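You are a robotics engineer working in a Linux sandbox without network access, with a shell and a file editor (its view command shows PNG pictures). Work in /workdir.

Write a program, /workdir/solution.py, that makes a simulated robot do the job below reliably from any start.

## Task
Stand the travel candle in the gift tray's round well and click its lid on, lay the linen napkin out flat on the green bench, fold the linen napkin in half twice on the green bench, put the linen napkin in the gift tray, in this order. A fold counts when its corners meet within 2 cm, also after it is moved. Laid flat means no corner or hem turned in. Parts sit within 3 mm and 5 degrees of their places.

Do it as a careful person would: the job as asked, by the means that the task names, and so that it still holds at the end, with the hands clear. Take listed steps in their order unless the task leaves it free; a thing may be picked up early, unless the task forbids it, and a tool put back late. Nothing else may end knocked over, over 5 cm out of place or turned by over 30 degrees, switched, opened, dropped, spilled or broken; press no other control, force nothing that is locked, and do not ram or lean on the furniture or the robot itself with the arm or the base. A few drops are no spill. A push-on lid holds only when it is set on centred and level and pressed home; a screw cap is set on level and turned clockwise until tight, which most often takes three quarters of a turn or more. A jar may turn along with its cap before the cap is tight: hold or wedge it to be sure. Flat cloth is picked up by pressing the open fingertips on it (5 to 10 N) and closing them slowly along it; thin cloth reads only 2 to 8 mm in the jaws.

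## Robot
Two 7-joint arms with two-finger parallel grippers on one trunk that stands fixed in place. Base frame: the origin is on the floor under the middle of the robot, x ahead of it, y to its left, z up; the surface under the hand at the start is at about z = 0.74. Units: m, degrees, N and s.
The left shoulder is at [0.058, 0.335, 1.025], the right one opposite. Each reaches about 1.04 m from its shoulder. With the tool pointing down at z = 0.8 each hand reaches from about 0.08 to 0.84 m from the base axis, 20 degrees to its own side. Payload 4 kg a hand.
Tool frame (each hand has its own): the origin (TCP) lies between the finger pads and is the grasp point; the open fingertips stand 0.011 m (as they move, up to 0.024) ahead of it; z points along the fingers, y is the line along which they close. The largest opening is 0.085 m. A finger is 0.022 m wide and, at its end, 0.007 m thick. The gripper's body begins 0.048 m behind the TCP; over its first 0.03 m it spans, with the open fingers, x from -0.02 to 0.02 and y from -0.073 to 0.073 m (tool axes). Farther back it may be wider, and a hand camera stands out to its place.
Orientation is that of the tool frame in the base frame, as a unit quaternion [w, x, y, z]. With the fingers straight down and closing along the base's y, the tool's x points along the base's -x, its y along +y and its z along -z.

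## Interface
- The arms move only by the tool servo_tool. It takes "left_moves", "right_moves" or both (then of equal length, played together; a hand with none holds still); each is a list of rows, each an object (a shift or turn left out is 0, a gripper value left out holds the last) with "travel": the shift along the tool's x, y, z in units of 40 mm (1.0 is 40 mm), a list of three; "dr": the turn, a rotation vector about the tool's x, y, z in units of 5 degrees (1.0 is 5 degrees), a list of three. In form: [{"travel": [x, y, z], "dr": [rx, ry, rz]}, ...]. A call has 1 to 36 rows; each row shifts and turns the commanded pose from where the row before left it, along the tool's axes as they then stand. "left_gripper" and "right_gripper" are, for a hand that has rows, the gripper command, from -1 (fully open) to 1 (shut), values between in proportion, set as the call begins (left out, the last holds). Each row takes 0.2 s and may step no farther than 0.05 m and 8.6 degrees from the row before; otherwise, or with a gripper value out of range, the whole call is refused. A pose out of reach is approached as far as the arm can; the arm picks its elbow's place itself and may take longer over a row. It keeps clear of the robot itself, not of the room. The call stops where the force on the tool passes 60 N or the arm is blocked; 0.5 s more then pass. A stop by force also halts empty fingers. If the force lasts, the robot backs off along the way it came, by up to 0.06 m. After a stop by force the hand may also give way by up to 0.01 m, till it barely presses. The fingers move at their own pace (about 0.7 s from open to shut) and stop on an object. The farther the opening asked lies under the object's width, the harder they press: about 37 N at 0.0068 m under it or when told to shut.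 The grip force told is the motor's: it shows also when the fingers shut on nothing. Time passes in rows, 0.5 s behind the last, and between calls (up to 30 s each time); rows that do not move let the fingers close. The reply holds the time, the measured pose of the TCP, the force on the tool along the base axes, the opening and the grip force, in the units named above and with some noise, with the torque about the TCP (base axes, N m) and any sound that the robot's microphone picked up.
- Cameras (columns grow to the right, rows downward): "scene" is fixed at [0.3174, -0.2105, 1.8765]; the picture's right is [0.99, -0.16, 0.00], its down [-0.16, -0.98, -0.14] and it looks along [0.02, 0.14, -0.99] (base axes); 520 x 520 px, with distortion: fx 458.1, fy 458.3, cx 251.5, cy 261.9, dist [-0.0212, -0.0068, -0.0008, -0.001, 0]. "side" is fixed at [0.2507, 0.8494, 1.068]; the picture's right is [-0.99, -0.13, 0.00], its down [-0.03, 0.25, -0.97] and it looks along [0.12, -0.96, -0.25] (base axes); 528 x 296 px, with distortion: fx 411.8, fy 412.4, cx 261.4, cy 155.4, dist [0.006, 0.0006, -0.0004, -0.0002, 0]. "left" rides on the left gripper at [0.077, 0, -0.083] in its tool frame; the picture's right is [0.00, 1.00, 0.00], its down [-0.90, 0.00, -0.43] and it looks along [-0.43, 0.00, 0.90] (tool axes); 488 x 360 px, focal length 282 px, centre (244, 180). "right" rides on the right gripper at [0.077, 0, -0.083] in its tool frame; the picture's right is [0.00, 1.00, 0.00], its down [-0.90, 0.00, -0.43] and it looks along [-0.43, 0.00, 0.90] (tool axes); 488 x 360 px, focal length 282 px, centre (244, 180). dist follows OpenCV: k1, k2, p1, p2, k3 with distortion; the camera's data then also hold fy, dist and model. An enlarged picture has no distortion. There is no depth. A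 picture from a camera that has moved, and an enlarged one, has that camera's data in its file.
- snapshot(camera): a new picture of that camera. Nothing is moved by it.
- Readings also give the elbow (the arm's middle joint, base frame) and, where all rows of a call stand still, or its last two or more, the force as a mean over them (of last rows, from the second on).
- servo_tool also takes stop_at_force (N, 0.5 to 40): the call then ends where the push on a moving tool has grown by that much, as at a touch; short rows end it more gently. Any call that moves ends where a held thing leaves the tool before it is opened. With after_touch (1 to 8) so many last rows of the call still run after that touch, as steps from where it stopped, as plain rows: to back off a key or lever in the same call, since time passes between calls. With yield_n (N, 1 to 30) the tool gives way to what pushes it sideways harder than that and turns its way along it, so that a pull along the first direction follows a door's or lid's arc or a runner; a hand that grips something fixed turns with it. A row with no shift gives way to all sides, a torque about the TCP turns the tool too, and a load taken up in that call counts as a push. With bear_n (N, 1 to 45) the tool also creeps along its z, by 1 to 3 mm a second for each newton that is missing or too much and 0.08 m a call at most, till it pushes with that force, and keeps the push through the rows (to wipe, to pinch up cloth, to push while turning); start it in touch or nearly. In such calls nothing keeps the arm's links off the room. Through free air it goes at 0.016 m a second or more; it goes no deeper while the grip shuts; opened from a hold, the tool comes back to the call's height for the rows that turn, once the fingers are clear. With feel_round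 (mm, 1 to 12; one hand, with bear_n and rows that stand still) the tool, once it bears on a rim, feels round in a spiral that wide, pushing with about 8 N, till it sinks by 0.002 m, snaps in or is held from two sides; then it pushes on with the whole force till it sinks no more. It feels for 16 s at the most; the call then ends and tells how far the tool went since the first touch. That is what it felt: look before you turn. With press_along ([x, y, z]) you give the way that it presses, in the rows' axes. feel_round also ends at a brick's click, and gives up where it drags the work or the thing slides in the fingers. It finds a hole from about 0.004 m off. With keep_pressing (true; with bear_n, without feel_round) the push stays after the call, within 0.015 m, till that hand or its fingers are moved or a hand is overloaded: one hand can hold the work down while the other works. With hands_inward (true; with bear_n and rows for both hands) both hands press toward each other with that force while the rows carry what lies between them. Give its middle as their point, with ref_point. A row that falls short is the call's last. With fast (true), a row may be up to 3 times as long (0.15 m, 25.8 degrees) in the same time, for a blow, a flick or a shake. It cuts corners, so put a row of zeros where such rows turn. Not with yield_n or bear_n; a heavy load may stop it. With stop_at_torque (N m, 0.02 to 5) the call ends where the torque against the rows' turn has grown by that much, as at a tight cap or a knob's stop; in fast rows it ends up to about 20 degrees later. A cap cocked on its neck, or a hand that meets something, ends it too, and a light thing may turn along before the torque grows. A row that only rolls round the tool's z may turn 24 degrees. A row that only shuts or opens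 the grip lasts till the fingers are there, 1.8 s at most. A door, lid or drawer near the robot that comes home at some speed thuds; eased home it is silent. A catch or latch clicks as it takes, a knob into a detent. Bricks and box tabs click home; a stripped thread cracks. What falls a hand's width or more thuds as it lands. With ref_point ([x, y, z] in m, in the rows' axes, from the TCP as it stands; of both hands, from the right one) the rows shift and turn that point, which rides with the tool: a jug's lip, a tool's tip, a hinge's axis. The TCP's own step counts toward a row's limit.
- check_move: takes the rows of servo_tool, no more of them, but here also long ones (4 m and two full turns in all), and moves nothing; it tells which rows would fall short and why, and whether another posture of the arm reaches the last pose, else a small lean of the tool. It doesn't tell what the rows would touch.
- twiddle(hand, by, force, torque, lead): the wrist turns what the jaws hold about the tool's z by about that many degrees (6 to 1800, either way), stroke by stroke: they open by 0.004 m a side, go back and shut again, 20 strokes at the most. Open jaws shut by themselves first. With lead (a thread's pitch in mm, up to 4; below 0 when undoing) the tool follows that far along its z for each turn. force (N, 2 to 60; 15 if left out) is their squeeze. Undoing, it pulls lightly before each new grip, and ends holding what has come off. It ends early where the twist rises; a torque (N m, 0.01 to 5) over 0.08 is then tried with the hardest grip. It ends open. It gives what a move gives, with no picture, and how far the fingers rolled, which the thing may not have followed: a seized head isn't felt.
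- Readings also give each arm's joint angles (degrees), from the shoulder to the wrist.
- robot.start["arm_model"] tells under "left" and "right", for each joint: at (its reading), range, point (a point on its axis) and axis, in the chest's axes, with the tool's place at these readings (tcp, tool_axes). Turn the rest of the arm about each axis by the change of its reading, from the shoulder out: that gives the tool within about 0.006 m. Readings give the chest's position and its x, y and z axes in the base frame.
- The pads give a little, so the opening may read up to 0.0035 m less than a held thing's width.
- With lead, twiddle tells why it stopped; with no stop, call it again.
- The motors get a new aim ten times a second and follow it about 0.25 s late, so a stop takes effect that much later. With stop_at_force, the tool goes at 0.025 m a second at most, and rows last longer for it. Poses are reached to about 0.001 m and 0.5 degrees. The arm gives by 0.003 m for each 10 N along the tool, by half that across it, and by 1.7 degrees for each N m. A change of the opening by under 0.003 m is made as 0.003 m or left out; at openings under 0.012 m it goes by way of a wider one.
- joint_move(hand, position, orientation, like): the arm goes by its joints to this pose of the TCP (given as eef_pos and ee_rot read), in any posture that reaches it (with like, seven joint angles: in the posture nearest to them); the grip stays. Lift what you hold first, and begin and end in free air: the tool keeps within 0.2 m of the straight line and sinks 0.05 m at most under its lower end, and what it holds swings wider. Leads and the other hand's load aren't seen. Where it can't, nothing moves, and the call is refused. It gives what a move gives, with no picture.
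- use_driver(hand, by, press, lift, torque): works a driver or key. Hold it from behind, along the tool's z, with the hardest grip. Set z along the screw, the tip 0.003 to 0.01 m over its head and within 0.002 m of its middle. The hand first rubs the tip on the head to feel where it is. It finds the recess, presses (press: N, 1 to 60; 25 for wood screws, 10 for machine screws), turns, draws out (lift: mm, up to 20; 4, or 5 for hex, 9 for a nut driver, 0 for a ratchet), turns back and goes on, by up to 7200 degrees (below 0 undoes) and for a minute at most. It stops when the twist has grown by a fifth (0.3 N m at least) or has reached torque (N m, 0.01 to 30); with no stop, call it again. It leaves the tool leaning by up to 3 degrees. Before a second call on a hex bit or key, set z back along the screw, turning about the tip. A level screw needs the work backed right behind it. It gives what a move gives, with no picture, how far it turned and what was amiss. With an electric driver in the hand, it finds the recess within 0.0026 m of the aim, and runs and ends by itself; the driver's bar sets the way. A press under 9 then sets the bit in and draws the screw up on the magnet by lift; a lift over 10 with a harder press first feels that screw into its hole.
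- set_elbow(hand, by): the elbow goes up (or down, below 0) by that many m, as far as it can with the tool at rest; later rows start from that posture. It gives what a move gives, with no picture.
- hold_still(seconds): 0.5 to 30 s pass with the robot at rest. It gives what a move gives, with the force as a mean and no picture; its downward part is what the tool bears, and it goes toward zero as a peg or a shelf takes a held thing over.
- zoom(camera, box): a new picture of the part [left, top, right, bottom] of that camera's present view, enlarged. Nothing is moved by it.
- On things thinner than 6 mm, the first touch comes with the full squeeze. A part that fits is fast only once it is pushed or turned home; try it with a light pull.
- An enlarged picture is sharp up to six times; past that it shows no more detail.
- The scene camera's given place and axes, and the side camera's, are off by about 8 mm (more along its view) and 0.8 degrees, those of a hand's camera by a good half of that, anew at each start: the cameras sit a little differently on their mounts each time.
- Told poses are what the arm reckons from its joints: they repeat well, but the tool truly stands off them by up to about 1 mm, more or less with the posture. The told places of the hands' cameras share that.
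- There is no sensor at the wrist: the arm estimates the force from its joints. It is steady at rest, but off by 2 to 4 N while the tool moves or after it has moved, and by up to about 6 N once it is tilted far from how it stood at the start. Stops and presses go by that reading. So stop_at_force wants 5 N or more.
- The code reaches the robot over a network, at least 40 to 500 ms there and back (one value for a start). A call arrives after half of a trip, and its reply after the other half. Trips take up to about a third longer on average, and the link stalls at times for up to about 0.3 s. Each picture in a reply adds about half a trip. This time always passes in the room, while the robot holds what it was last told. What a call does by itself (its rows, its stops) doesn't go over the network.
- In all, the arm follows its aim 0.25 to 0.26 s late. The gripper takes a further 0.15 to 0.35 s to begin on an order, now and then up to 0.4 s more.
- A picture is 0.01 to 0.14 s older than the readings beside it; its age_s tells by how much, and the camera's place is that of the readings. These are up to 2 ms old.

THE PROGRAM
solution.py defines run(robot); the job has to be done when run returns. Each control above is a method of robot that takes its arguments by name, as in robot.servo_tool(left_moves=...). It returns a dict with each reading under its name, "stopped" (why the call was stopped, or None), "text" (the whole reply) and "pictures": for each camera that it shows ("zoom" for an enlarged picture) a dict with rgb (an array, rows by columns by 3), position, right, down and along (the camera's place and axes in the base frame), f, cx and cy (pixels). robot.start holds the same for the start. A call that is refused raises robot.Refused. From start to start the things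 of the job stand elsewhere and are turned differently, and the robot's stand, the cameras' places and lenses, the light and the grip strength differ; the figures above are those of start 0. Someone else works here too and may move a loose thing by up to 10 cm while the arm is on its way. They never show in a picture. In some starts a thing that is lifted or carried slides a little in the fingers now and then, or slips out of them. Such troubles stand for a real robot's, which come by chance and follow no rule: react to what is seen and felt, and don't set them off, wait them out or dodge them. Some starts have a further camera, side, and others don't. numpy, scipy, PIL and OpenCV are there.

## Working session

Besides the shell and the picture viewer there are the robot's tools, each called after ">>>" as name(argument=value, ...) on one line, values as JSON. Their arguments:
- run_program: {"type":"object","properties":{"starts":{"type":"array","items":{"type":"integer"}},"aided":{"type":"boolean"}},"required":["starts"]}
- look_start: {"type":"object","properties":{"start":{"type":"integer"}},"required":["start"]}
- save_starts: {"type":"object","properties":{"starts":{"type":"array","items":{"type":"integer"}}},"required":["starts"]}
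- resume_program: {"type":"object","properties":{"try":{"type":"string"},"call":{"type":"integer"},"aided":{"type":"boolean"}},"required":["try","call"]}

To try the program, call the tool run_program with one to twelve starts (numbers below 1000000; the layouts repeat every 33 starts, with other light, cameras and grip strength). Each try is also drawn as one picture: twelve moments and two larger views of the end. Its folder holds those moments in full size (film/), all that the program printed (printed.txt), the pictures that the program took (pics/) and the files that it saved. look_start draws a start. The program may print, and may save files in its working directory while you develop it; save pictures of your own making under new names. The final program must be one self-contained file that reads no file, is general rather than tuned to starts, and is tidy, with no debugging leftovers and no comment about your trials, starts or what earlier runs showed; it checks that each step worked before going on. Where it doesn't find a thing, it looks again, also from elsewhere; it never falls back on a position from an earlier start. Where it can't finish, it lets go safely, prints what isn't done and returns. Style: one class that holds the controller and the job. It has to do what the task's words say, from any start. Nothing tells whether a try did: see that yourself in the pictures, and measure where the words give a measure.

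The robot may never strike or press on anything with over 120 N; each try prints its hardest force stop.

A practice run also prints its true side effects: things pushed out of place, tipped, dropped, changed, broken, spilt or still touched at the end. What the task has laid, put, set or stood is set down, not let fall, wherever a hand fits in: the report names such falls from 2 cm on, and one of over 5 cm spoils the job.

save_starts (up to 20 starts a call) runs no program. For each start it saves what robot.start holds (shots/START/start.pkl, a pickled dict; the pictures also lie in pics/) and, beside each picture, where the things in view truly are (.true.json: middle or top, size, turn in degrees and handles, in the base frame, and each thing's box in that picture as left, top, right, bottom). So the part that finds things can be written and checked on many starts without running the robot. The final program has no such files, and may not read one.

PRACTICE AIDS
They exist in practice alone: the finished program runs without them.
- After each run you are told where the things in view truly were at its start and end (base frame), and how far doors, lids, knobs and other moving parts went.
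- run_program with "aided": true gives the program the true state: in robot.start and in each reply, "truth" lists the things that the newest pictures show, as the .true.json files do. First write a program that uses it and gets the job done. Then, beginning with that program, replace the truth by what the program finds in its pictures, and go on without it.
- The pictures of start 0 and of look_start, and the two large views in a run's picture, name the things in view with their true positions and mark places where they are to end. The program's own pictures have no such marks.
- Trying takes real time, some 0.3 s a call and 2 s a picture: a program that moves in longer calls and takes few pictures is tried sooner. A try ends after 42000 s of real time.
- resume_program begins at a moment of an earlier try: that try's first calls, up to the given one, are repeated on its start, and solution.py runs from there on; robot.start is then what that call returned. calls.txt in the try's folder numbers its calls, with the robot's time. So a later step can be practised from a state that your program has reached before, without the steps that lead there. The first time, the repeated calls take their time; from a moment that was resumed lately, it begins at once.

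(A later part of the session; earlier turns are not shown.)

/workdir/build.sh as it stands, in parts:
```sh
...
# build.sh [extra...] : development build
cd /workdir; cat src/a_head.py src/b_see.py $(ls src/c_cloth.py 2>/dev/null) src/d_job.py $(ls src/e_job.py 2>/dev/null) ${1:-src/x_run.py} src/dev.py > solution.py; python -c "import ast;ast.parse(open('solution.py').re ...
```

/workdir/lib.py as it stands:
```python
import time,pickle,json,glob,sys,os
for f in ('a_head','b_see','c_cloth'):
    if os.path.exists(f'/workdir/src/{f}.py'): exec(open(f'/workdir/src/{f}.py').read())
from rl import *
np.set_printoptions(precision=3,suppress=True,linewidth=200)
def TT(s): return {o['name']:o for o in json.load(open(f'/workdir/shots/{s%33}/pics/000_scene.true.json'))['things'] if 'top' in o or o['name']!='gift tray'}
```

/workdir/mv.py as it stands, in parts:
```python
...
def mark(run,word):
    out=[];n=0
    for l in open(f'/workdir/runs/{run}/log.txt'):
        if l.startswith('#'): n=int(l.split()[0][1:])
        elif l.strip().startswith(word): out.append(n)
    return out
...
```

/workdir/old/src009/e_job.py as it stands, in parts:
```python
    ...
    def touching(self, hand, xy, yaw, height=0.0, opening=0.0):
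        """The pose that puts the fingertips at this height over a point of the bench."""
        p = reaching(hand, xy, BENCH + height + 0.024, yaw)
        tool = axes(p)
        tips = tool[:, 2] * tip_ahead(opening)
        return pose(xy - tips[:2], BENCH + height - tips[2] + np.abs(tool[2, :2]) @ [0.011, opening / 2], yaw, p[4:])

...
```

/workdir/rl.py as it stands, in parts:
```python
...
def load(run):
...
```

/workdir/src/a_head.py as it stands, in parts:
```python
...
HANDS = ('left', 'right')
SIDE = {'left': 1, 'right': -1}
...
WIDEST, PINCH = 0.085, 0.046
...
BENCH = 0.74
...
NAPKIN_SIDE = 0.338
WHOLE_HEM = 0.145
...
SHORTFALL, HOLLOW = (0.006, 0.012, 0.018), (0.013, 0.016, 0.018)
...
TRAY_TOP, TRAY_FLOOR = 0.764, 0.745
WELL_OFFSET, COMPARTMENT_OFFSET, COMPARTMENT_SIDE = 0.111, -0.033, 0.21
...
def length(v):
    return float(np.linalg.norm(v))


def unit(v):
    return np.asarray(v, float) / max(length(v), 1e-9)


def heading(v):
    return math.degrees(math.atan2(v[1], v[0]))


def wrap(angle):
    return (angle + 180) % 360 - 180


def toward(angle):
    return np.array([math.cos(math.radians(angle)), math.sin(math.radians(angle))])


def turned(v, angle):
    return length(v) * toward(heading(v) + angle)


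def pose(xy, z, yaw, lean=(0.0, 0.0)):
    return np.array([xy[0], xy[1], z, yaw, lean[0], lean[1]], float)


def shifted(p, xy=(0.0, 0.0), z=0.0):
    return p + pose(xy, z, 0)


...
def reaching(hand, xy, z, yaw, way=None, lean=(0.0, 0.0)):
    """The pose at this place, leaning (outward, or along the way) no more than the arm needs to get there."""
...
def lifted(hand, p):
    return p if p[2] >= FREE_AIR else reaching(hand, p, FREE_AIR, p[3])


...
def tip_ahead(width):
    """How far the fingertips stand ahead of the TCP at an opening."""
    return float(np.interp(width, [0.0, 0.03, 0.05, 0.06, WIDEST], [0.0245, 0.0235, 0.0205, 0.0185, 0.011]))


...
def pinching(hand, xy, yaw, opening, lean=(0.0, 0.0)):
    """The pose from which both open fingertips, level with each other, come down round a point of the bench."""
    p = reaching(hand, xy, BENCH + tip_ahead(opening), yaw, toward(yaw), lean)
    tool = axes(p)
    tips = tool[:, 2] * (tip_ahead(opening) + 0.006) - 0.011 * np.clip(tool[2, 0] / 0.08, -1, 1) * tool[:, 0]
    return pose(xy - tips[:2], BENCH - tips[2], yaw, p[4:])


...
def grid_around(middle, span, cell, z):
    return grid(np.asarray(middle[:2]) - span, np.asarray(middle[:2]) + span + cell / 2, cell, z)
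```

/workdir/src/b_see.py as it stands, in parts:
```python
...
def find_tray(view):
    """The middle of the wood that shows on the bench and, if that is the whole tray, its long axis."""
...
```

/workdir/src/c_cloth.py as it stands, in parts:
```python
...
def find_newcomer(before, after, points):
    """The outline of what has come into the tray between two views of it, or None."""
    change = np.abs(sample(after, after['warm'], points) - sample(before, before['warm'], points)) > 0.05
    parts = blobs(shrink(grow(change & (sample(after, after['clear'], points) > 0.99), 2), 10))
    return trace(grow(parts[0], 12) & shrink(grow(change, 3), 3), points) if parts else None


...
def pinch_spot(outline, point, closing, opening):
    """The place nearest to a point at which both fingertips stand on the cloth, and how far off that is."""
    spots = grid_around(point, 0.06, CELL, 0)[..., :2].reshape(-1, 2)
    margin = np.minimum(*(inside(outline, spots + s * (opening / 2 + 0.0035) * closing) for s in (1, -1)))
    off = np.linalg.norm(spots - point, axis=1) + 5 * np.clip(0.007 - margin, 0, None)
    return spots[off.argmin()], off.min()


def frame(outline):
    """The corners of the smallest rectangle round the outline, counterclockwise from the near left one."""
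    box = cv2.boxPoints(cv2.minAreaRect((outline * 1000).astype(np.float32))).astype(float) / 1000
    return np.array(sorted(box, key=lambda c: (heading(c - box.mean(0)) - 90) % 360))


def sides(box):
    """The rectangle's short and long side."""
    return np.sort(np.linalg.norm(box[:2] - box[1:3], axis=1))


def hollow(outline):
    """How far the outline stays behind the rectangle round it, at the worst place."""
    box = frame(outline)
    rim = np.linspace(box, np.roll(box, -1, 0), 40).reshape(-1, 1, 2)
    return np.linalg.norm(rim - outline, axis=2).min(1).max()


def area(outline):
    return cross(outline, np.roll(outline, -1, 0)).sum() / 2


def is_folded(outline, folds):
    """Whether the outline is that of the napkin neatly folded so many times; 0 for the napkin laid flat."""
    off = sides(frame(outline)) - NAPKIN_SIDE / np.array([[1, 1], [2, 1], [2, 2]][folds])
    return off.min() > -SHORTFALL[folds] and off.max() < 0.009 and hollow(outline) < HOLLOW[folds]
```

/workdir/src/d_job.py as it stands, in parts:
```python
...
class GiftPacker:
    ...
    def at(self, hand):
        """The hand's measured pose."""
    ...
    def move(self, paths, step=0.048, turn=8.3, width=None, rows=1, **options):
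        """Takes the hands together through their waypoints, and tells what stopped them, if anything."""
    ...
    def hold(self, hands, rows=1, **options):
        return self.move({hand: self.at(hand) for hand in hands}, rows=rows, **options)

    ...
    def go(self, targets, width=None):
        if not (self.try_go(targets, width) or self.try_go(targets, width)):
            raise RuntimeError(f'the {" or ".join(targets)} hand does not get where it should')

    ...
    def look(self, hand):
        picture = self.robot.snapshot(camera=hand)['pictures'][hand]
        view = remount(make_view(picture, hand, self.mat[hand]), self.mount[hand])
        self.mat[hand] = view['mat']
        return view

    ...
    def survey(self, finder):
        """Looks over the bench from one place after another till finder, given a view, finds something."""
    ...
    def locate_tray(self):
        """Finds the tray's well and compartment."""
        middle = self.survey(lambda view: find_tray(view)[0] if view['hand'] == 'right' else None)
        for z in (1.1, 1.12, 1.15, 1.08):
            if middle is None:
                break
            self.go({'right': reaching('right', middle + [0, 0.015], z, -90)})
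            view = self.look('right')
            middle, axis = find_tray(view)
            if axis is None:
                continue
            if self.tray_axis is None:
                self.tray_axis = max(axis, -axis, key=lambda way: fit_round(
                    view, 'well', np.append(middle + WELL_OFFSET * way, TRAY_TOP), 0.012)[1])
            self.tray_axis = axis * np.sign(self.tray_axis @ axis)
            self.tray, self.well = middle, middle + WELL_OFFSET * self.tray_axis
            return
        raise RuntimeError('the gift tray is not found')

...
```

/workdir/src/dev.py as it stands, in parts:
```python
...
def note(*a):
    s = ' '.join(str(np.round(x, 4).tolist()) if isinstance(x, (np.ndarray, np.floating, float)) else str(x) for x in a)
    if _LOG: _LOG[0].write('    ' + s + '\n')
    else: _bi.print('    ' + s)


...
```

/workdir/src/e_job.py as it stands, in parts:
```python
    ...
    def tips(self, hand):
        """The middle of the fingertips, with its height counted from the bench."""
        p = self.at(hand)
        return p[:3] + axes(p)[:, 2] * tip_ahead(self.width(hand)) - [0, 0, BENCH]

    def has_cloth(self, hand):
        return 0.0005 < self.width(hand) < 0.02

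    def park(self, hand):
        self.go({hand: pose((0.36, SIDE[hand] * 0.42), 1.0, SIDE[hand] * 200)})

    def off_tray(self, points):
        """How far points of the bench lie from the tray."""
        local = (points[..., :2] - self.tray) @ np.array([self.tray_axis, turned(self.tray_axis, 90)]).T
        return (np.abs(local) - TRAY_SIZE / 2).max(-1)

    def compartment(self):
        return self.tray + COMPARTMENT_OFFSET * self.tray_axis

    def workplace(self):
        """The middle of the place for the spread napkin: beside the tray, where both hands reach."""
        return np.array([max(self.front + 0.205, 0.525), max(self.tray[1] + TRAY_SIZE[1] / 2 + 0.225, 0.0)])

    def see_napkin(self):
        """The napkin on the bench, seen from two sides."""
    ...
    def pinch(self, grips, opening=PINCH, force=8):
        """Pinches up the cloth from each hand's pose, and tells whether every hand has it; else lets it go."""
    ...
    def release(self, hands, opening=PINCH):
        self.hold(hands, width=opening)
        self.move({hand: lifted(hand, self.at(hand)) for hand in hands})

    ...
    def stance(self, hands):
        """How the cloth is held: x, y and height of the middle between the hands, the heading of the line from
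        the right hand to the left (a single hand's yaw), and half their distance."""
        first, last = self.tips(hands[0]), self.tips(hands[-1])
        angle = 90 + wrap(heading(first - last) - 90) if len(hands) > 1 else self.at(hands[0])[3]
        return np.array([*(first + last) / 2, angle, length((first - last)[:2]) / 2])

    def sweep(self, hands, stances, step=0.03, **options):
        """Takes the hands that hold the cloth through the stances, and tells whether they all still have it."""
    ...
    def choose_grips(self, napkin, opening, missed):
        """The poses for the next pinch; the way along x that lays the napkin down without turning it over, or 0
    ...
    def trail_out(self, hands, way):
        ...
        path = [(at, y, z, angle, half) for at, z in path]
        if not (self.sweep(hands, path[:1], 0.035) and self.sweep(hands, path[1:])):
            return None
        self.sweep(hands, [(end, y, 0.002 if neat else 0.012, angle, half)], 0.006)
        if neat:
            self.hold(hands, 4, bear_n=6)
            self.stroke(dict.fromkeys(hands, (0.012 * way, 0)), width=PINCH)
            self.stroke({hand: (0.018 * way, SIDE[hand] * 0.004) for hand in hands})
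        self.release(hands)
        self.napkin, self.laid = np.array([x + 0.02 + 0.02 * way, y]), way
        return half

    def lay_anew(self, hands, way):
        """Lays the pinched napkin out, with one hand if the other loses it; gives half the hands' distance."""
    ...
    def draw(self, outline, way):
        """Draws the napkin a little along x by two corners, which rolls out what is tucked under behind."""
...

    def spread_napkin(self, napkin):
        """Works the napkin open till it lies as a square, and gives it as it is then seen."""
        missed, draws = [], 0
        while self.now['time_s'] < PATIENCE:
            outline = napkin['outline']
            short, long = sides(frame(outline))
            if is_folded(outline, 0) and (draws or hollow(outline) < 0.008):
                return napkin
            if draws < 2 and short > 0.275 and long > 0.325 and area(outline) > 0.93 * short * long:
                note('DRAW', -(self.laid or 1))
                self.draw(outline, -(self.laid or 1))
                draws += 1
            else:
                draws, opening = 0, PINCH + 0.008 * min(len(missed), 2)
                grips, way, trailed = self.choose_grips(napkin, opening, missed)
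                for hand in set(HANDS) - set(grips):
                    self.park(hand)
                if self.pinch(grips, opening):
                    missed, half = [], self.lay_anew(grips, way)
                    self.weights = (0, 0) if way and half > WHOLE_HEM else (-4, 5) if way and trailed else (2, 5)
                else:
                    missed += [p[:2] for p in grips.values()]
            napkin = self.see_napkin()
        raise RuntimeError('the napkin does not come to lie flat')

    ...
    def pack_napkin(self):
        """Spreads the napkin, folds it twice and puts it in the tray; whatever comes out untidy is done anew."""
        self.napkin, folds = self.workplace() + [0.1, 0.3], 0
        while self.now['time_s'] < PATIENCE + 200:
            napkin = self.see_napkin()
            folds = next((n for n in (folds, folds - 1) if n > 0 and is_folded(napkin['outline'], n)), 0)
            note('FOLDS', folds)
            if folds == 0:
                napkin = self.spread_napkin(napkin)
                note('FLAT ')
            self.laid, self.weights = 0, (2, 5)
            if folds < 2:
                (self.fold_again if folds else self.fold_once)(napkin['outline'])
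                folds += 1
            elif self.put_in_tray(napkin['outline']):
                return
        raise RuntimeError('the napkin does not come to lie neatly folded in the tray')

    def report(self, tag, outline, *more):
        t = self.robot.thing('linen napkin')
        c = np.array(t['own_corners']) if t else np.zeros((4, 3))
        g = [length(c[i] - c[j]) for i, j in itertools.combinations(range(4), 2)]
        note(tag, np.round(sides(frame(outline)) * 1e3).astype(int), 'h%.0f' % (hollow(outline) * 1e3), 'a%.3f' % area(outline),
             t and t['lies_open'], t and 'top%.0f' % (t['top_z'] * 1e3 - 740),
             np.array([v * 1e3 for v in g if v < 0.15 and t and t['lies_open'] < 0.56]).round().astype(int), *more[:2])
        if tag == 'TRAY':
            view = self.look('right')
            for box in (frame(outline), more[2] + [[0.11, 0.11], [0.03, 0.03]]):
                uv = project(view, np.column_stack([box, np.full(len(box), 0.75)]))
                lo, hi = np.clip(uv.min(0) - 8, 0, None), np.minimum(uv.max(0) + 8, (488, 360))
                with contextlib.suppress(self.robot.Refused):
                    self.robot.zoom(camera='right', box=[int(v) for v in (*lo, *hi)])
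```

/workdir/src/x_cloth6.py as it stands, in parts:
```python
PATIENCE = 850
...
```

View /workdir/v/m.png

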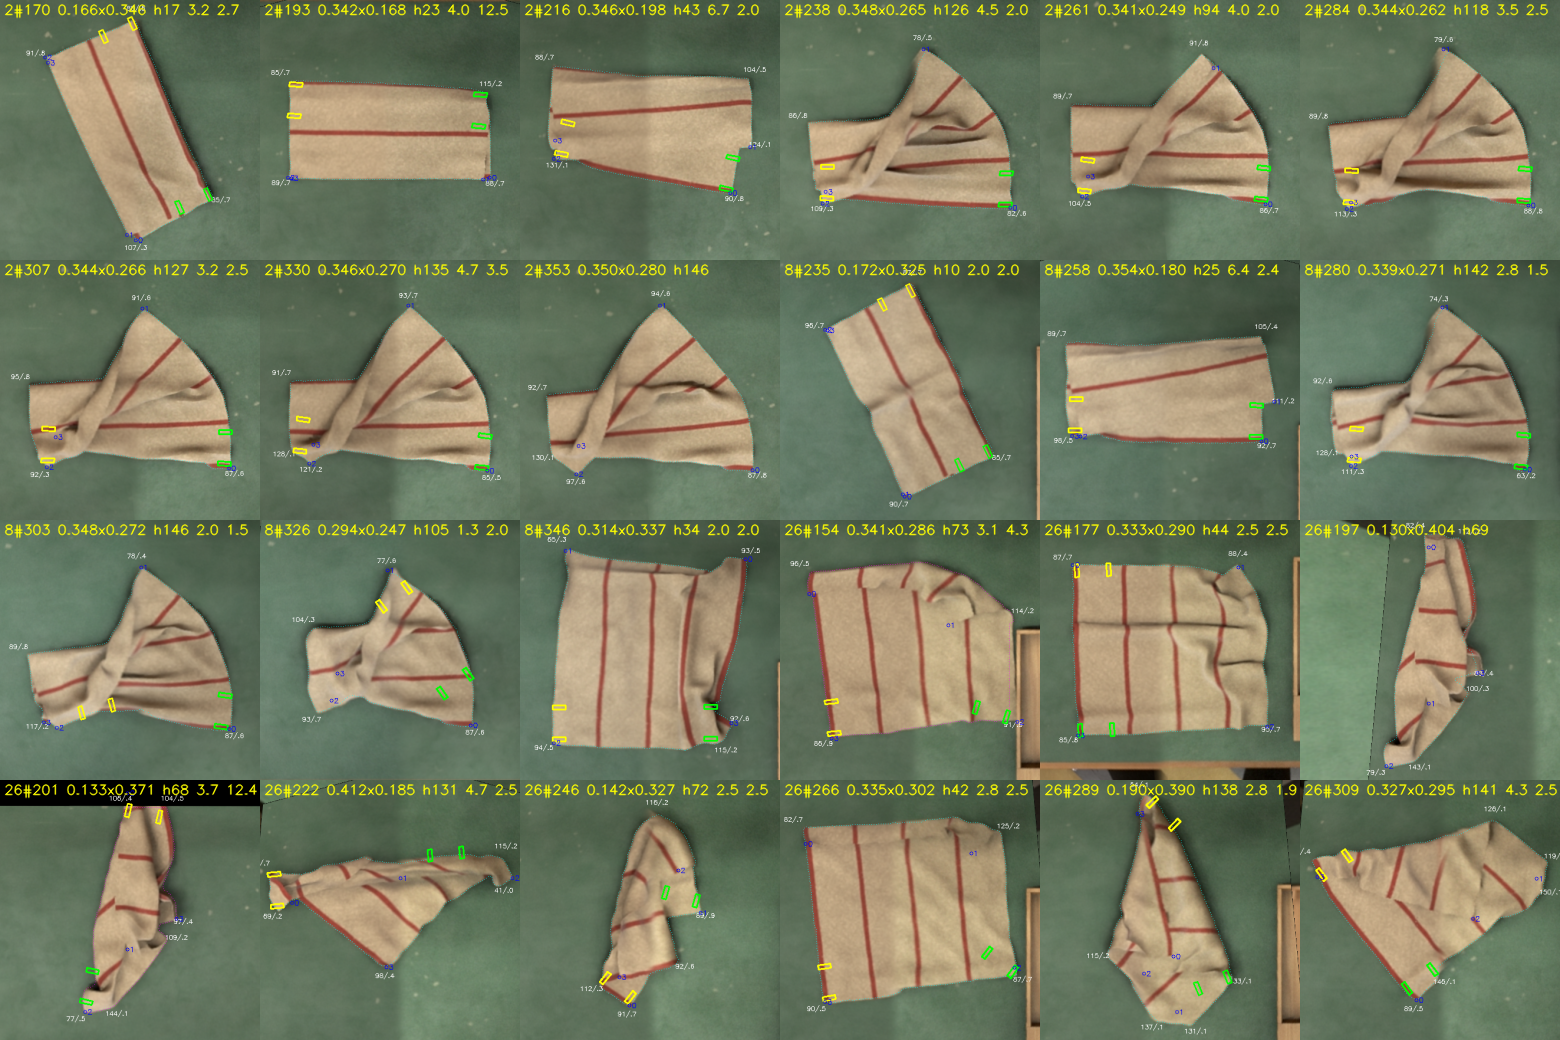

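```bash
cd /workdir; cat > an6.py <<'E'
import sys
from cv import *
for run in sys.argv[1:]:
    C=load(run); lo=mark(run,'FLAT')[0]
    for k in range(lo,min(lo+70,len(C))):
        n,kw,r=C[k]
        if n=='servo_tool' and 'bear_n' in kw and len(kw.get('left_moves',kw.get('right_moves')))>=6:
            s=f'{run} #{k} F{kw["bear_n"]}'
            for h in HANDS:
                if h+'_moves' in kw:
                    q=r[h+'_ee_rot']; R=Rotation.from_quat(q[1:]+q[:1]).as_matrix(); w=r[h+'_width']; p=np.array(r[h+'_eef_pos'])
                    z=[min((p+R[:,2]*tip_ahead(w)+sg*R[:,1]*(w/2+.0035)+a*0.011*R[:,0])[2] for a in (1,-1))*1e3-740 for sg in (1,-1)]
                    M=np.array(r[h+'_moment'])-np.array(C[k-1][2][h+'_moment'])
                    s+=f' | {h[0]} w{w*1e3:.1f} z {z[0]:.1f} {z[1]:.1f} leanx{np.degrees(np.arcsin(R[2,0])):.1f} Fz{r[h+"_wrist_force"][2]:.1f} Mx{M@R[:,0]:.2f} -> {C[k+2][2].get(h+"_width",0)*1e3:.1f}'
            print(s)
E
python an6.py 013_start8 013_start9 013_start3 013_start27 013_start7 013_start4
```

```text
013_start8 #186 F8 | l w46.1 z 1.5 1.5 leanx-0.3 Fz8.7 Mx0.28 -> 2.0 | r w46.3 z 1.6 1.6 leanx0.2 Fz7.4 Mx0.18 -> 2.0
013_start8 #203 F15 | l w47.2 z 0.9 0.8 leanx-12.2 Fz15.7 Mx-0.09 -> 2.4 | r w46.8 z 1.7 1.7 leanx-3.9 Fz14.9 Mx-0.13 -> 2.0
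013_start8 #213 F8 | l w46.1 z 1.4 1.6 leanx-12.0 Fz8.2 Mx0.21 -> 2.4 | r w46.8 z 1.7 1.6 leanx-3.9 Fz8.0 Mx-0.42 -> 2.4
013_start8 #223 F20 | l w46.8 z 1.4 1.2 leanx-12.0 Fz19.9 Mx-0.11 -> 2.8 | r w47.2 z 1.2 1.2 leanx-6.4 Fz20.6 Mx-0.48 -> 2.8
013_start8 #242 F8 | l w46.3 z 1.9 2.0 leanx0.1 Fz7.0 Mx0.14 -> 2.0 | r w46.8 z 2.2 2.2 leanx0.2 Fz9.0 Mx0.36 -> 2.0
013_start9 #235 F8 | l w46.8 z 2.0 1.8 leanx0.2 Fz8.4 Mx0.24 -> 2.1 | r w45.9 z 1.5 1.3 leanx0.0 Fz7.9 Mx0.11 -> 2.1
013_start9 #252 F15 | l w46.8 z 1.6 1.6 leanx-11.9 Fz14.3 Mx0.28 -> 2.7 | r w47.7 z 0.8 0.6 leanx-4.1 Fz15.7 Mx-0.15 -> 3.3
013_start9 #261 F8 | l w45.9 z 1.6 1.7 leanx-12.2 Fz8.6 Mx0.15 -> 2.1
013_start9 #270 F20 | l w47.1 z 1.8 1.7 leanx-12.2 Fz19.5 Mx0.04 -> 3.9
013_start9 #287 F8 | l w46.8 z 2.4 2.3 leanx-0.2 Fz8.1 Mx0.17 -> 3.6 | r w46.8 z 2.2 2.4 leanx-0.2 Fz8.5 Mx-0.21 -> 7.2
013_start3 #178 F8 | l w46.3 z 0.5 0.6 leanx0.1 Fz8.0 Mx-0.04 -> 2.0 | r w46.3 z 1.8 1.7 leanx-0.1 Fz7.3 Mx-0.04 -> 2.0
013_start3 #196 F8 | l w46.3 z 0.7 0.7 leanx-12.2 Fz8.7 Mx0.15 -> 3.2 | r w46.3 z 1.3 1.7 leanx-6.7 Fz7.8 Mx-0.39 -> 3.6
013_start3 #222 F8 | r w39.6 z 0.7 3.3 leanx0.0 Fz7.6 Mx-0.23 -> 23.9
013_start27 #198 F8 | l w46.4 z 1.6 1.6 leanx-0.3 Fz8.4 Mx0.34 -> 2.3 | r w46.8 z 2.2 1.9 leanx0.2 Fz7.2 Mx0.13 -> 2.1
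013_start27 #216 F8 | l w46.8 z 1.3 1.3 leanx-11.9 Fz8.1 Mx0.33 -> 3.6 | r w46.4 z 1.7 1.9 leanx-6.8 Fz7.1 Mx0.07 -> 2.7
013_start27 #225 F14 | r w47.3 z 1.9 1.8 leanx-1.8 Fz14.7 Mx-0.12 -> 4.0
013_start27 #242 F8 | l w46.8 z 3.0 3.0 leanx0.2 Fz7.9 Mx-0.12 -> 3.2 | r w46.0 z 3.1 3.4 leanx-0.3 Fz8.2 Mx0.18 -> 3.6
013_start27 #262 F8 | l w46.4 z 1.9 1.7 leanx-0.3 Fz9.1 Mx0.33 -> 2.7 | r w46.8 z 1.9 2.2 leanx15.3 Fz7.4 Mx-0.41 -> 4.4
013_start7 #201 F8 | l w46.4 z 1.6 1.5 leanx-0.1 Fz8.0 Mx0.23 -> 2.3 | r w46.7 z 2.2 2.2 leanx0.2 Fz8.3 Mx0.24 -> 2.3
013_start7 #219 F8 | l w46.4 z 1.7 1.7 leanx-12.4 Fz8.1 Mx0.24 -> 3.0 | r w47.1 z 2.0 2.2 leanx-2.0 Fz8.6 Mx-0.09 -> 4.6
013_start7 #236 F8 | l w46.7 z 3.6 3.8 leanx-0.1 Fz7.8 Mx0.16 -> 5.3 | r w46.7 z 3.1 3.4 leanx-0.3 Fz7.9 Mx0.08 -> 6.8
013_start7 #256 F8 | l w46.7 z 0.9 0.9 leanx-9.2 Fz7.9 Mx0.15 -> 2.3 | r w46.7 z 3.5 3.1 leanx33.0 Fz6.3 Mx-0.03 -> 4.9
013_start4 #242 F8 | l w46.8 z 1.7 1.6 leanx-0.3 Fz7.9 Mx0.19 -> 2.2 | r w46.8 z 2.4 2.4 leanx-0.1 Fz8.5 Mx-0.29 -> 2.5
013_start4 #260 F8 | l w46.8 z 1.8 2.0 leanx-12.1 Fz7.9 Mx0.11 -> 2.9 | r w47.2 z 2.1 2.3 leanx-6.8 Fz8.0 Mx0.45 -> 3.6
013_start4 #269 F14 | l w46.8 z 1.6 1.4 leanx-12.0 Fz14.2 Mx0.15 -> 4.0
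013_start4 #287 F8 | l w46.8 z 2.3 2.5 leanx0.1 Fz7.9 Mx-0.28 -> 2.2 | r w46.8 z 3.1 3.4 leanx-0.3 Fz8.8 Mx-0.18 -> 6.1
```

```bash
cd /workdir; cp src/e_job.py old/e_job_013.py; cp src/c_cloth.py old/c_cloth_013.py; cat h.py; cat fake.py; python - <<'E'
import re
s=open('src/d_job.py').read()
s=s.replace('''        middle = self.survey(lambda view: find_tray(view)[0] if view['hand'] == 'right' else None)
        for z in (1.1, 1.12, 1.15, 1.08):
            if middle is None:
                break
''','''        middle = self.tray
        for z in (1.1, 1.12, 1.15, 1.08):
            if middle is None:
                middle = self.survey(lambda view: find_tray(view)[0] if view['hand'] == 'right' else None)
            if middle is None:
                break
''')
open('src/d_job.py','w').write(s)
s=open('src/c_cloth.py').read()
s=s.replace('''def area(outline):''','''def flaws(outline):
    """Where the outline stays behind the whole napkin's square: (point of the square, point of the outline)."""
    box = frame(outline)
    for k in (1, 3):
        lack = NAPKIN_SIDE - length(box[k] - box[0])
        if lack > SHORTFALL[0]:
            way = unit(box[k] - box[0])
            box = box + lack * np.outer(np.sign((box - box.mean(0)) @ way), way)
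    rim = np.linspace(box, np.roll(box, -1, 0), 40).reshape(-1, 2)
    lacks, nearest = cKDTree(outline).query(rim)
    found = []
    while lacks.max() > 0.0085 and len(found) < 8:
        k = lacks.argmax()
        found.append((rim[k], outline[nearest[k]]))
        lacks[np.linalg.norm(rim - rim[k], axis=1) < 0.06] = 0
    return found


def area(outline):''')
open('src/c_cloth.py','w').write(s)
E
```

```text
import sys; sys.path.insert(0,'/workdir')
from cv import *
from st import groups
from fake import G,Fake,load
J=G['GiftPacker']
def outl(run,i): return pickle.load(open(f'ds/{run}.pkl','rb'))[i]['napkin']
def rect(c,a,b,t=0):
    pts=grid_around(c,.3,.0015,0); d=pts[...,:2]-c; o=trace((abs(d@toward(t))<a/2)&(abs(d@toward(t+90))<b/2),pts); return {'outline':o,'red':np.zeros(len(o),bool),'whole':True}
FRONT=float(sys.argv[1]); TY=float(sys.argv[2]); X=max(FRONT+.205,.525); Y=max(TY+.336,0)
def cal(s): s.front=FRONT; s.well=np.array([FRONT+.08,TY]); s.tray=s.well+[.111,0]; s.tray_axis=np.array([-1.,0])
J.calibrate=cal
for n in ('locate_tray','stand_candle','close_candle'): setattr(J,n,lambda s:None)
J.see_napkin=lambda s:seq.pop(0); J.look=lambda s,h:None; J.report=lambda *a:None
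G['find_newcomer']=lambda *a:rect((FRONT+.224,TY),.17,.17)['outline']
o=Fake.servo_tool
def st_(s,**k):
    r=o(s,**k)
    for h in HANDS: r[h+'_width']=max(r[h+'_width'],0.004)
    ps={h:job_at(r,h) for h in HANDS}
    if V: print({a.replace('_moves','').replace('_gripper','G'):(len(b) if 'moves' in a else round(b,2)) for a,b in k.items()},*[np.round(ps[h],3) for h in HANDS if h+'_moves' in k],'gap %.3f'%gap(*[arm_balls(h,ps[h]) for h in HANDS]))
    return r
def job_at(r,h):
    j=J.__new__(J); j.now=r; return j.at(h)
Fake.servo_tool=st_
st=load('008_start2')[0][2]
for x,V in ((0.4956,1),(0.473,0)):
    st=dict(st,left_eef_pos=[x,.2,1.0],right_eef_pos=[.45,-.2,1.0])
    seq=([outl('008_start28',0),outl('012_start27',2)] if not V else [])+[rect((X,Y),.305,.335),rect((X,Y),.305,.335),rect((X,Y),.305,.335),rect((X,Y),.336,.336),rect((X,Y-.02),.336,.168,25),rect((FRONT+.224,Y),.17,.17)]
    try: G['_run'](Fake(st))
    except IndexError: print('end')
# dry run: replays a recorded run's pictures with a perfect robot, to catch coding errors
import sys,pickle,numpy as np
from rl import *
from scipy.spatial.transform import Rotation
src=open('solution.py').read(); G={}; exec(src,G)
class Fake:
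    Refused=type('Refused',(Exception,),{})
    def __init__(s,start): s.start=start; s.r=dict(start); s.r['pictures']={}; s.r['stopped']=None; s.r['text']=''
    def _fix(s,h):
        p=np.array(s.r[h+'_eef_pos']); q=s.r[h+'_ee_rot']; R=Rotation.from_quat(q[1:]+q[:1]).as_matrix()
        sd=G['SIDE'][h]; yaw=G['heading'](-R[:2,0]); az=G['heading'](p-G['SHOULDER'][h])
        s.r[h+'_joint angles']=[0]*6+[G['wrap'](sd*(az-yaw)+180)]
    def servo_tool(s,**k):
        s.r=dict(s.r)
        for h in ('left','right'):
            if h+'_moves' in k:
                p=np.array(s.r[h+'_eef_pos']); q=s.r[h+'_ee_rot']; R=Rotation.from_quat(q[1:]+q[:1])
                rows=k[h+'_moves']; assert len(rows)<=36
                for m in rows[:len(rows)//3+1 if 'stop_at_force' in k else 99]:
                    assert np.linalg.norm(m['travel'])*.04<=.05*(3 if k.get('fast') else 1) and np.linalg.norm(m['dr'])*5<=8.6*(3 if k.get('fast') else 1),m
                    p=p+R.apply(np.array(m['travel'])*.04); R=R*Rotation.from_rotvec(np.array(m['dr'])*5,degrees=True)
                x,y,z,w=R.as_quat(); s.r[h+'_eef_pos']=p.tolist(); s.r[h+'_ee_rot']=[w,x,y,z]; s._fix(h)
                if h+'_gripper' in k: s.r[h+'_width']=max(0.002,(1-k[h+'_gripper'])/2*.085)
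        return s.r
    def joint_move(s,hand,position,orientation,like):
        s.r=dict(s.r); s.r[hand+'_eef_pos']=position; s.r[hand+'_ee_rot']=list(orientation); s._fix(hand); return s.r
    def snapshot(s,camera): return s.r
```

```bash
cd /workdir; sed -i 's/if lack > SHORTFALL\[0\]:/if lack > 0.01:/' src/c_cloth.py; python - <<'E'
s=open('src/e_job.py').read()
a=s.index('    def spread_napkin'); b=s.index('    def report')
new='''    def iron(self, outline):
        """Strokes outward just over the places where the square is not full, which turns back what stands up."""
        middle = frame(outline).mean(0)
        for rim, edge in sorted(flaws(outline), key=lambda flaw: flaw[0][1]):
            hand = HANDS[int(rim[1] < min(middle[1], 0.15))]
            other, out = HANDS[hand == 'left'], unit(rim - edge)
            start, end = 2 * edge - rim - 0.018 * out, rim - 0.011 * out
            if self.off_tray(end) < 0.02:
                continue
            if SIDE[other] * (self.at(other)[1] - middle[1]) < 0.28:
                self.move({other: [lifted(other, self.at(other)),
                                   reaching(other, (0.45, middle[1] + SIDE[other] * 0.3), 1.0, self.at(other)[3])]})
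            path = [touching(hand, xy, SIDE[hand] * 265, z) for xy, z in ((start, 0.035), (start, 0.005), (end, 0.005))]
            note('IRON', hand, length(rim - edge))
            self.move({hand: [pose(self.at(hand), max(self.at(hand)[2], path[0][2]), path[0][3], self.at(hand)[4:]), path[0]]}, width=0)
            self.move({hand: path[1:]}, 0.009)
            self.hold([hand], 4, bear_n=5)
            self.move({hand: shifted(self.at(hand), z=0.04)})

    def spread_napkin(self, napkin):
        """Works the napkin open till it lies as a square, and gives it as it is then seen."""
        missed, touches, before, flipped = [], 0, 0, False
        while self.now['time_s'] < PATIENCE:
            outline = napkin['outline']
            short, long = sides(frame(outline))
            if is_folded(outline, 0) and hollow(outline) < (0.008, 0.0095, 0.013)[touches]:
                return napkin
            if touches == 2 and self.now['time_s'] > 560 and short > 0.325 and hollow(outline) < 0.03:
                return napkin
            nearly = short > 0.275 and long > 0.325 and area(outline) > 0.93 * short * long
            if nearly and touches == 0:
                note('DRAW', -(self.laid or 1))
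                self.draw(outline, -(self.laid or 1))
                touches = 1
            elif nearly and touches == 1:
                self.iron(outline)
                touches = 2
            else:
                opening = PINCH + 0.008 * min(len(missed), 2)
                if area(outline) < 0.075 and self.weights == (0, 0):
                    self.weights = (2, 5)
                stalled = self.held if not nearly and abs(area(outline) - before) < 0.004 else []
                grips, way, trailed = self.choose_grips(napkin, opening, missed + 2 * stalled)
                flipped = nearly and not flipped
                note('FLIP' if flipped else 'LAY', len(stalled))
                for hand in set(HANDS) - set(grips):
                    self.park(hand)
                if self.pinch(grips, opening):
                    missed, half = [], self.lay_anew(grips, -way if flipped else way)
                    self.weights = (0, 0) if way and half > WHOLE_HEM else (-4, 5) if way and trailed else (2, 5)
                    touches, before = 0, area(outline)
                else:
                    missed, touches = missed + [p[:2] for p in grips.values()], 0
            napkin = self.see_napkin()
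        raise RuntimeError('the napkin does not come to lie flat')

    # --------------------------------------------------------------- folding and packing it

    def yaw_for(self, hand, angle):
        """The yaw, angle or its opposite, that has the camera outward or ahead."""
        return min(angle + np.arange(-540, 541, 180), key=lambda yaw: abs(SIDE[hand] * yaw - 210))

    def fold_by_middle(self, outline):
        """Pinches the ends of the middle line, lifts it till both halves hang free, and lays it down toward the
        robot. The hems touch down at a shallow slope, so that they trail and don't turn under."""
        box = frame(outline)
        ends = [box[[0, 3]].mean(0), box[[1, 2]].mean(0)]
        across = heading(ends[0] - ends[1])
        if not self.pinch({hand: pinching(hand, end - SIDE[hand] * 0.012 * toward(across), self.yaw_for(hand, across), PINCH)
                           for hand, end in zip(HANDS, ends)}):
            return
        now, drop = self.stance(HANDS), NAPKIN_SIDE / 2 - 0.021
        x, y, half = max(self.front + 0.055, 0.42), max(self.workplace()[1], 0.02), now[4] - 0.002
        path = [(x + back, y, z, 90, half) for back, z in (
            (0.33, drop + 0.03), (0.31, drop + 0.01), (0.16, drop - 0.016), (0.025, 0.018), (0, 0.004))]
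        done = self.sweep(HANDS, [(*now[:2], drop + 0.03, now[3], half), path[0]], 0.025)
        if done:
            self.hold(HANDS, 2)
            done = self.sweep(HANDS, path[1:], 0.025)
        if not done:
            self.lay_anew(HANDS, 0)
            return
        self.release(HANDS)
        self.napkin = np.array([x + 0.06, y])

    def scoop(self, edges, out, layers):
        """In each hand one finger holds the cloth down while the other pushes its edge up against it."""
        opening, hands = self.bite + 0.009, list(edges)
        grips = {hand: pinching(hand, edge + (opening / 2 - self.bite) * out, self.yaw_for(hand, heading(out) + 90), opening,
                                -self.tilt * layers * out) for hand, edge in edges.items()}
        self.go({hand: shifted(p, z=0.04) for hand, p in grips.items()}, opening)
        self.move({hand: shifted(p, z=0.012) for hand, p in grips.items()}, 0.02)
        self.move({hand: shifted(p, z=0.001) for hand, p in grips.items()}, 0.005)
        self.hold(hands, 7, bear_n=8)
        self.look(hands[0])
        for width in [*np.arange(opening - 0.008, 0.014, -0.007), 0]:
            shift = (max(width, 0.008) - opening) / 2 * out
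            self.move({hand: shifted(self.at(hand), p[:2] + shift - self.at(hand)[:2]) for hand, p in grips.items()},
                      rows=2, bear_n=8, width=width)
        self.hold(hands)
        for hand in hands:
            self.look(hand)
        note('W scoop', *(self.width(hand) for hand in hands))
        return all(self.has_cloth(hand) for hand in hands)

    def unscoop(self, hands, out):
        """Sets the scooped edge down and lets it go; the inner finger then combs it flat."""
        self.hold(hands, 5, bear_n=5)
        self.look(hands[0])
        self.move({hand: shifted(self.at(hand), (0.018 - self.width(hand)) / 2 * out) for hand in hands}, rows=2, bear_n=5, width=0.018)
        self.look(hands[0])
        self.move({hand: [shifted(self.at(hand), s * out, z) for s, z in ((0, 0.005), (0.012, 0.005))] for hand in hands}, 0.004)
        self.move({hand: lifted(hand, self.at(hand)) for hand in hands})

    def fold_over(self, outline, places, way, layers):
        """Scoops up the hem that faces away from the way, at each hand's place along it, and lays it on the far hem."""
        box, hands = frame(outline), list(places)
        a, b = min(zip(box, np.roll(box, -1, 0)), key=lambda side: (side[0] + side[1]) @ way)
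        out = turned(unit(b - a), -90)
        line = [(a + b) / 2 + place * unit(a - b) for place in places.values()]
        span = np.ptp(box @ out)
        edges, ends = ([outline[np.linalg.norm(outline - p + far * out, axis=1).argmin()] for p in line] for far in (0, span))
        if not self.scoop(dict(zip(hands, edges)), out, layers):
            self.release(hands, 0.02)
            return
        now, end = self.stance(hands), np.mean(ends, 0) + (self.bite - 0.001) * out
        path = [(*(now[:2] + t * (end - now[:2])), z, *now[3:])
                for t, z in ((0.08, 0.04), (0.35, 0.1), (0.6, 0.1), (0.92, 0.035), (1, 0.008))]
        self.sweep(hands, path[:3], 0.025)
        self.look(hands[0])
        self.sweep(hands, path[3:], 0.02)
        self.unscoop(hands, -out)
        self.napkin = box.mean(0) - span / 4 * out

    def fold_once(self, outline):
        if self.classic:
            self.fold_over(outline, {'left': 0.125, 'right': -0.125}, toward(0), 1)
        else:
            self.fold_by_middle(outline)

    def fold_again(self, outline):
        self.park('right')
        self.fold_over(outline, {'left': 0.015}, toward(-90), 2)

    def look_into_tray(self, middle):
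        self.go({'right': reaching('right', middle - [0.03, 0], 1.0, -180, lean=(10, 0))}, WIDEST)
        return self.look('right')

    def unfold(self, outline, floor=BENCH):
        """Pinches the top layer of the folded napkin at the corner where the hems meet, and lays it out anew."""
        corner, out = frame(outline)[2], toward(-45)
        spot = pinch_spot(outline, corner - 0.04 * out, out, PINCH)[0]
        self.park('left')
        if self.pinch({'right': shifted(pinching('right', spot, -135, PINCH), z=floor - BENCH + 0.002)}):
            self.lay_anew(['right'], 0)
            return True
        return False

    def put_in_tray(self, outline):
        """Lays the folded napkin into the tray by its hems, and tells whether it then lies there neatly."""
        self.park('left')
        self.locate_tray()
        middle, way = self.compartment(), turned(self.tray_axis, 90)
        way, box = -np.sign(way[1]) * way, frame(outline)
        empty = self.look_into_tray(middle)
        a, b = max(zip(box, np.roll(box, -1, 0)), key=lambda side: (side[0] + side[1]) @ way)
        out, edge = turned(unit(b - a), -90), outline[np.linalg.norm(outline - (a + b) / 2, axis=1).argmin()]
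        if not self.scoop({'right': edge}, out, 4):
            self.release(['right'], 0.02)
            return False
        now, turn, ahead = self.stance(['right']), wrap(heading(way) - heading(out)), NAPKIN_SIDE / 4 - self.bite - 0.003
        yaw, centre = now[3], box.mean(0)
        if self.hang:
            path = [(*(now[:2] - s * out), z, yaw, 0) for s, z in ((0.01, 0.05), (0.06, 0.12), (0.12, 0.16), (0.13, 0.2))]
            path += [(*(middle + s * way), z, yaw + turn, 0) for s, z in (
                (-0.075, 0.2), (-0.07, 0.165), (-0.015, 0.118), (0.035, 0.06), (ahead, 0.013))]
            parts = (path[:4], path[4:6], path[6:])
        else:
            gate = middle - 0.19 * way
            path = [(*(centre + (gate - centre) * t + (ahead + 0.02) * turned(out, turn * min(1.5 * t, 1))), 0.055,
                     yaw + turn * min(1.5 * t, 1), 0) for t in np.linspace(0.1, 1, 7)]
            path += [(*(middle + s * way), z, yaw + turn, 0)
                     for s, z in ((-0.06, 0.055), (0, 0.028), (ahead - 0.01, 0.014), (ahead, 0.013))]
            parts = (path[:7], path[7:8], path[8:])
        for part in parts:
            held = self.sweep(['right'], part, 0.018)
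            self.look('right')
            if not held:
                break
        if held:
            self.unscoop(['right'], way)
        else:
            self.release(['right'])
        self.napkin = (centre + self.tips('right')[:2]) / 2
        for again in range(4):
            outline = find_newcomer(empty, self.look_into_tray(middle), grid_around(middle, 0.16, 0.001, TRAY_FLOOR + 0.005))
            if outline is None:
                break
            local = (outline - middle) @ np.array([way, self.tray_axis]).T
            good = np.abs(local).max() < COMPARTMENT_SIDE / 2 and is_folded(outline, 2)
            self.report('TRAY', outline, good, np.abs(local).max(0), middle)
            if good and not again and not self.repeat or self.now['time_s'] > PATIENCE - 200:
                return True
            if self.unfold(outline[np.abs(local).max(1) < 0.1], TRAY_FLOOR):
                break
        return False

    def pack_napkin(self):
        """Spreads the napkin, folds it twice and puts it in the tray; whatever comes out untidy is done anew."""
        self.napkin, folds = self.workplace() + [0.1, 0.3], 0
        while self.now['time_s'] < PATIENCE + 200:
            napkin = self.see_napkin()
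            done = next((n for n in (folds, folds - 1) if n > 0 and is_folded(napkin['outline'], n)), 0)
            if folds and np.abs(sides(frame(napkin['outline'])) - NAPKIN_SIDE / np.array([2, folds])).max() < 0.035:
                note('LOOSE', done)
                done = folds
            note('FOLDS', done)
            self.laid, self.weights = 0, (2, 5)
            if folds and not done and area(napkin['outline']) < 0.065:
                if self.now['time_s'] > PATIENCE - 200:
                    return
                self.unfold(napkin['outline'])
                napkin = self.see_napkin()
            folds = done
            if folds == 0:
                napkin = self.spread_napkin(napkin)
                note('FLAT ')
            if folds < 2:
                (self.fold_again if folds else self.fold_once)(napkin['outline'])
                folds += 1
            elif self.put_in_tray(napkin['outline']):
                return
            else:
                folds = 0
        raise RuntimeError('the napkin does not come to lie neatly folded in the tray')

'''
s=s[:a]+new+s[b:]
s=s.replace('''        self.release(hands)
        self.napkin, self.laid = np.array([x + 0.02''','''        self.held = [self.tips(hand)[:2] - [0.02 * way, 0] for hand in hands]
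        self.release(hands)
        self.napkin, self.laid = np.array([x + 0.02''')
open('src/e_job.py','w').write(s)
s=open('src/d_job.py').read()
s=s.replace("self.laid, self.weights = 0, (2, 5)\n","self.laid, self.weights, self.held = 0, (2, 5), []\n")
open('src/d_job.py','w').write(s)
E
grep -n "self.laid, self.weights" src/*.py
```

```text
src/d_job.py:11:        self.laid, self.weights, self.held = 0, (2, 5), []
src/e_job.py:427:            self.laid, self.weights = 0, (2, 5)
```

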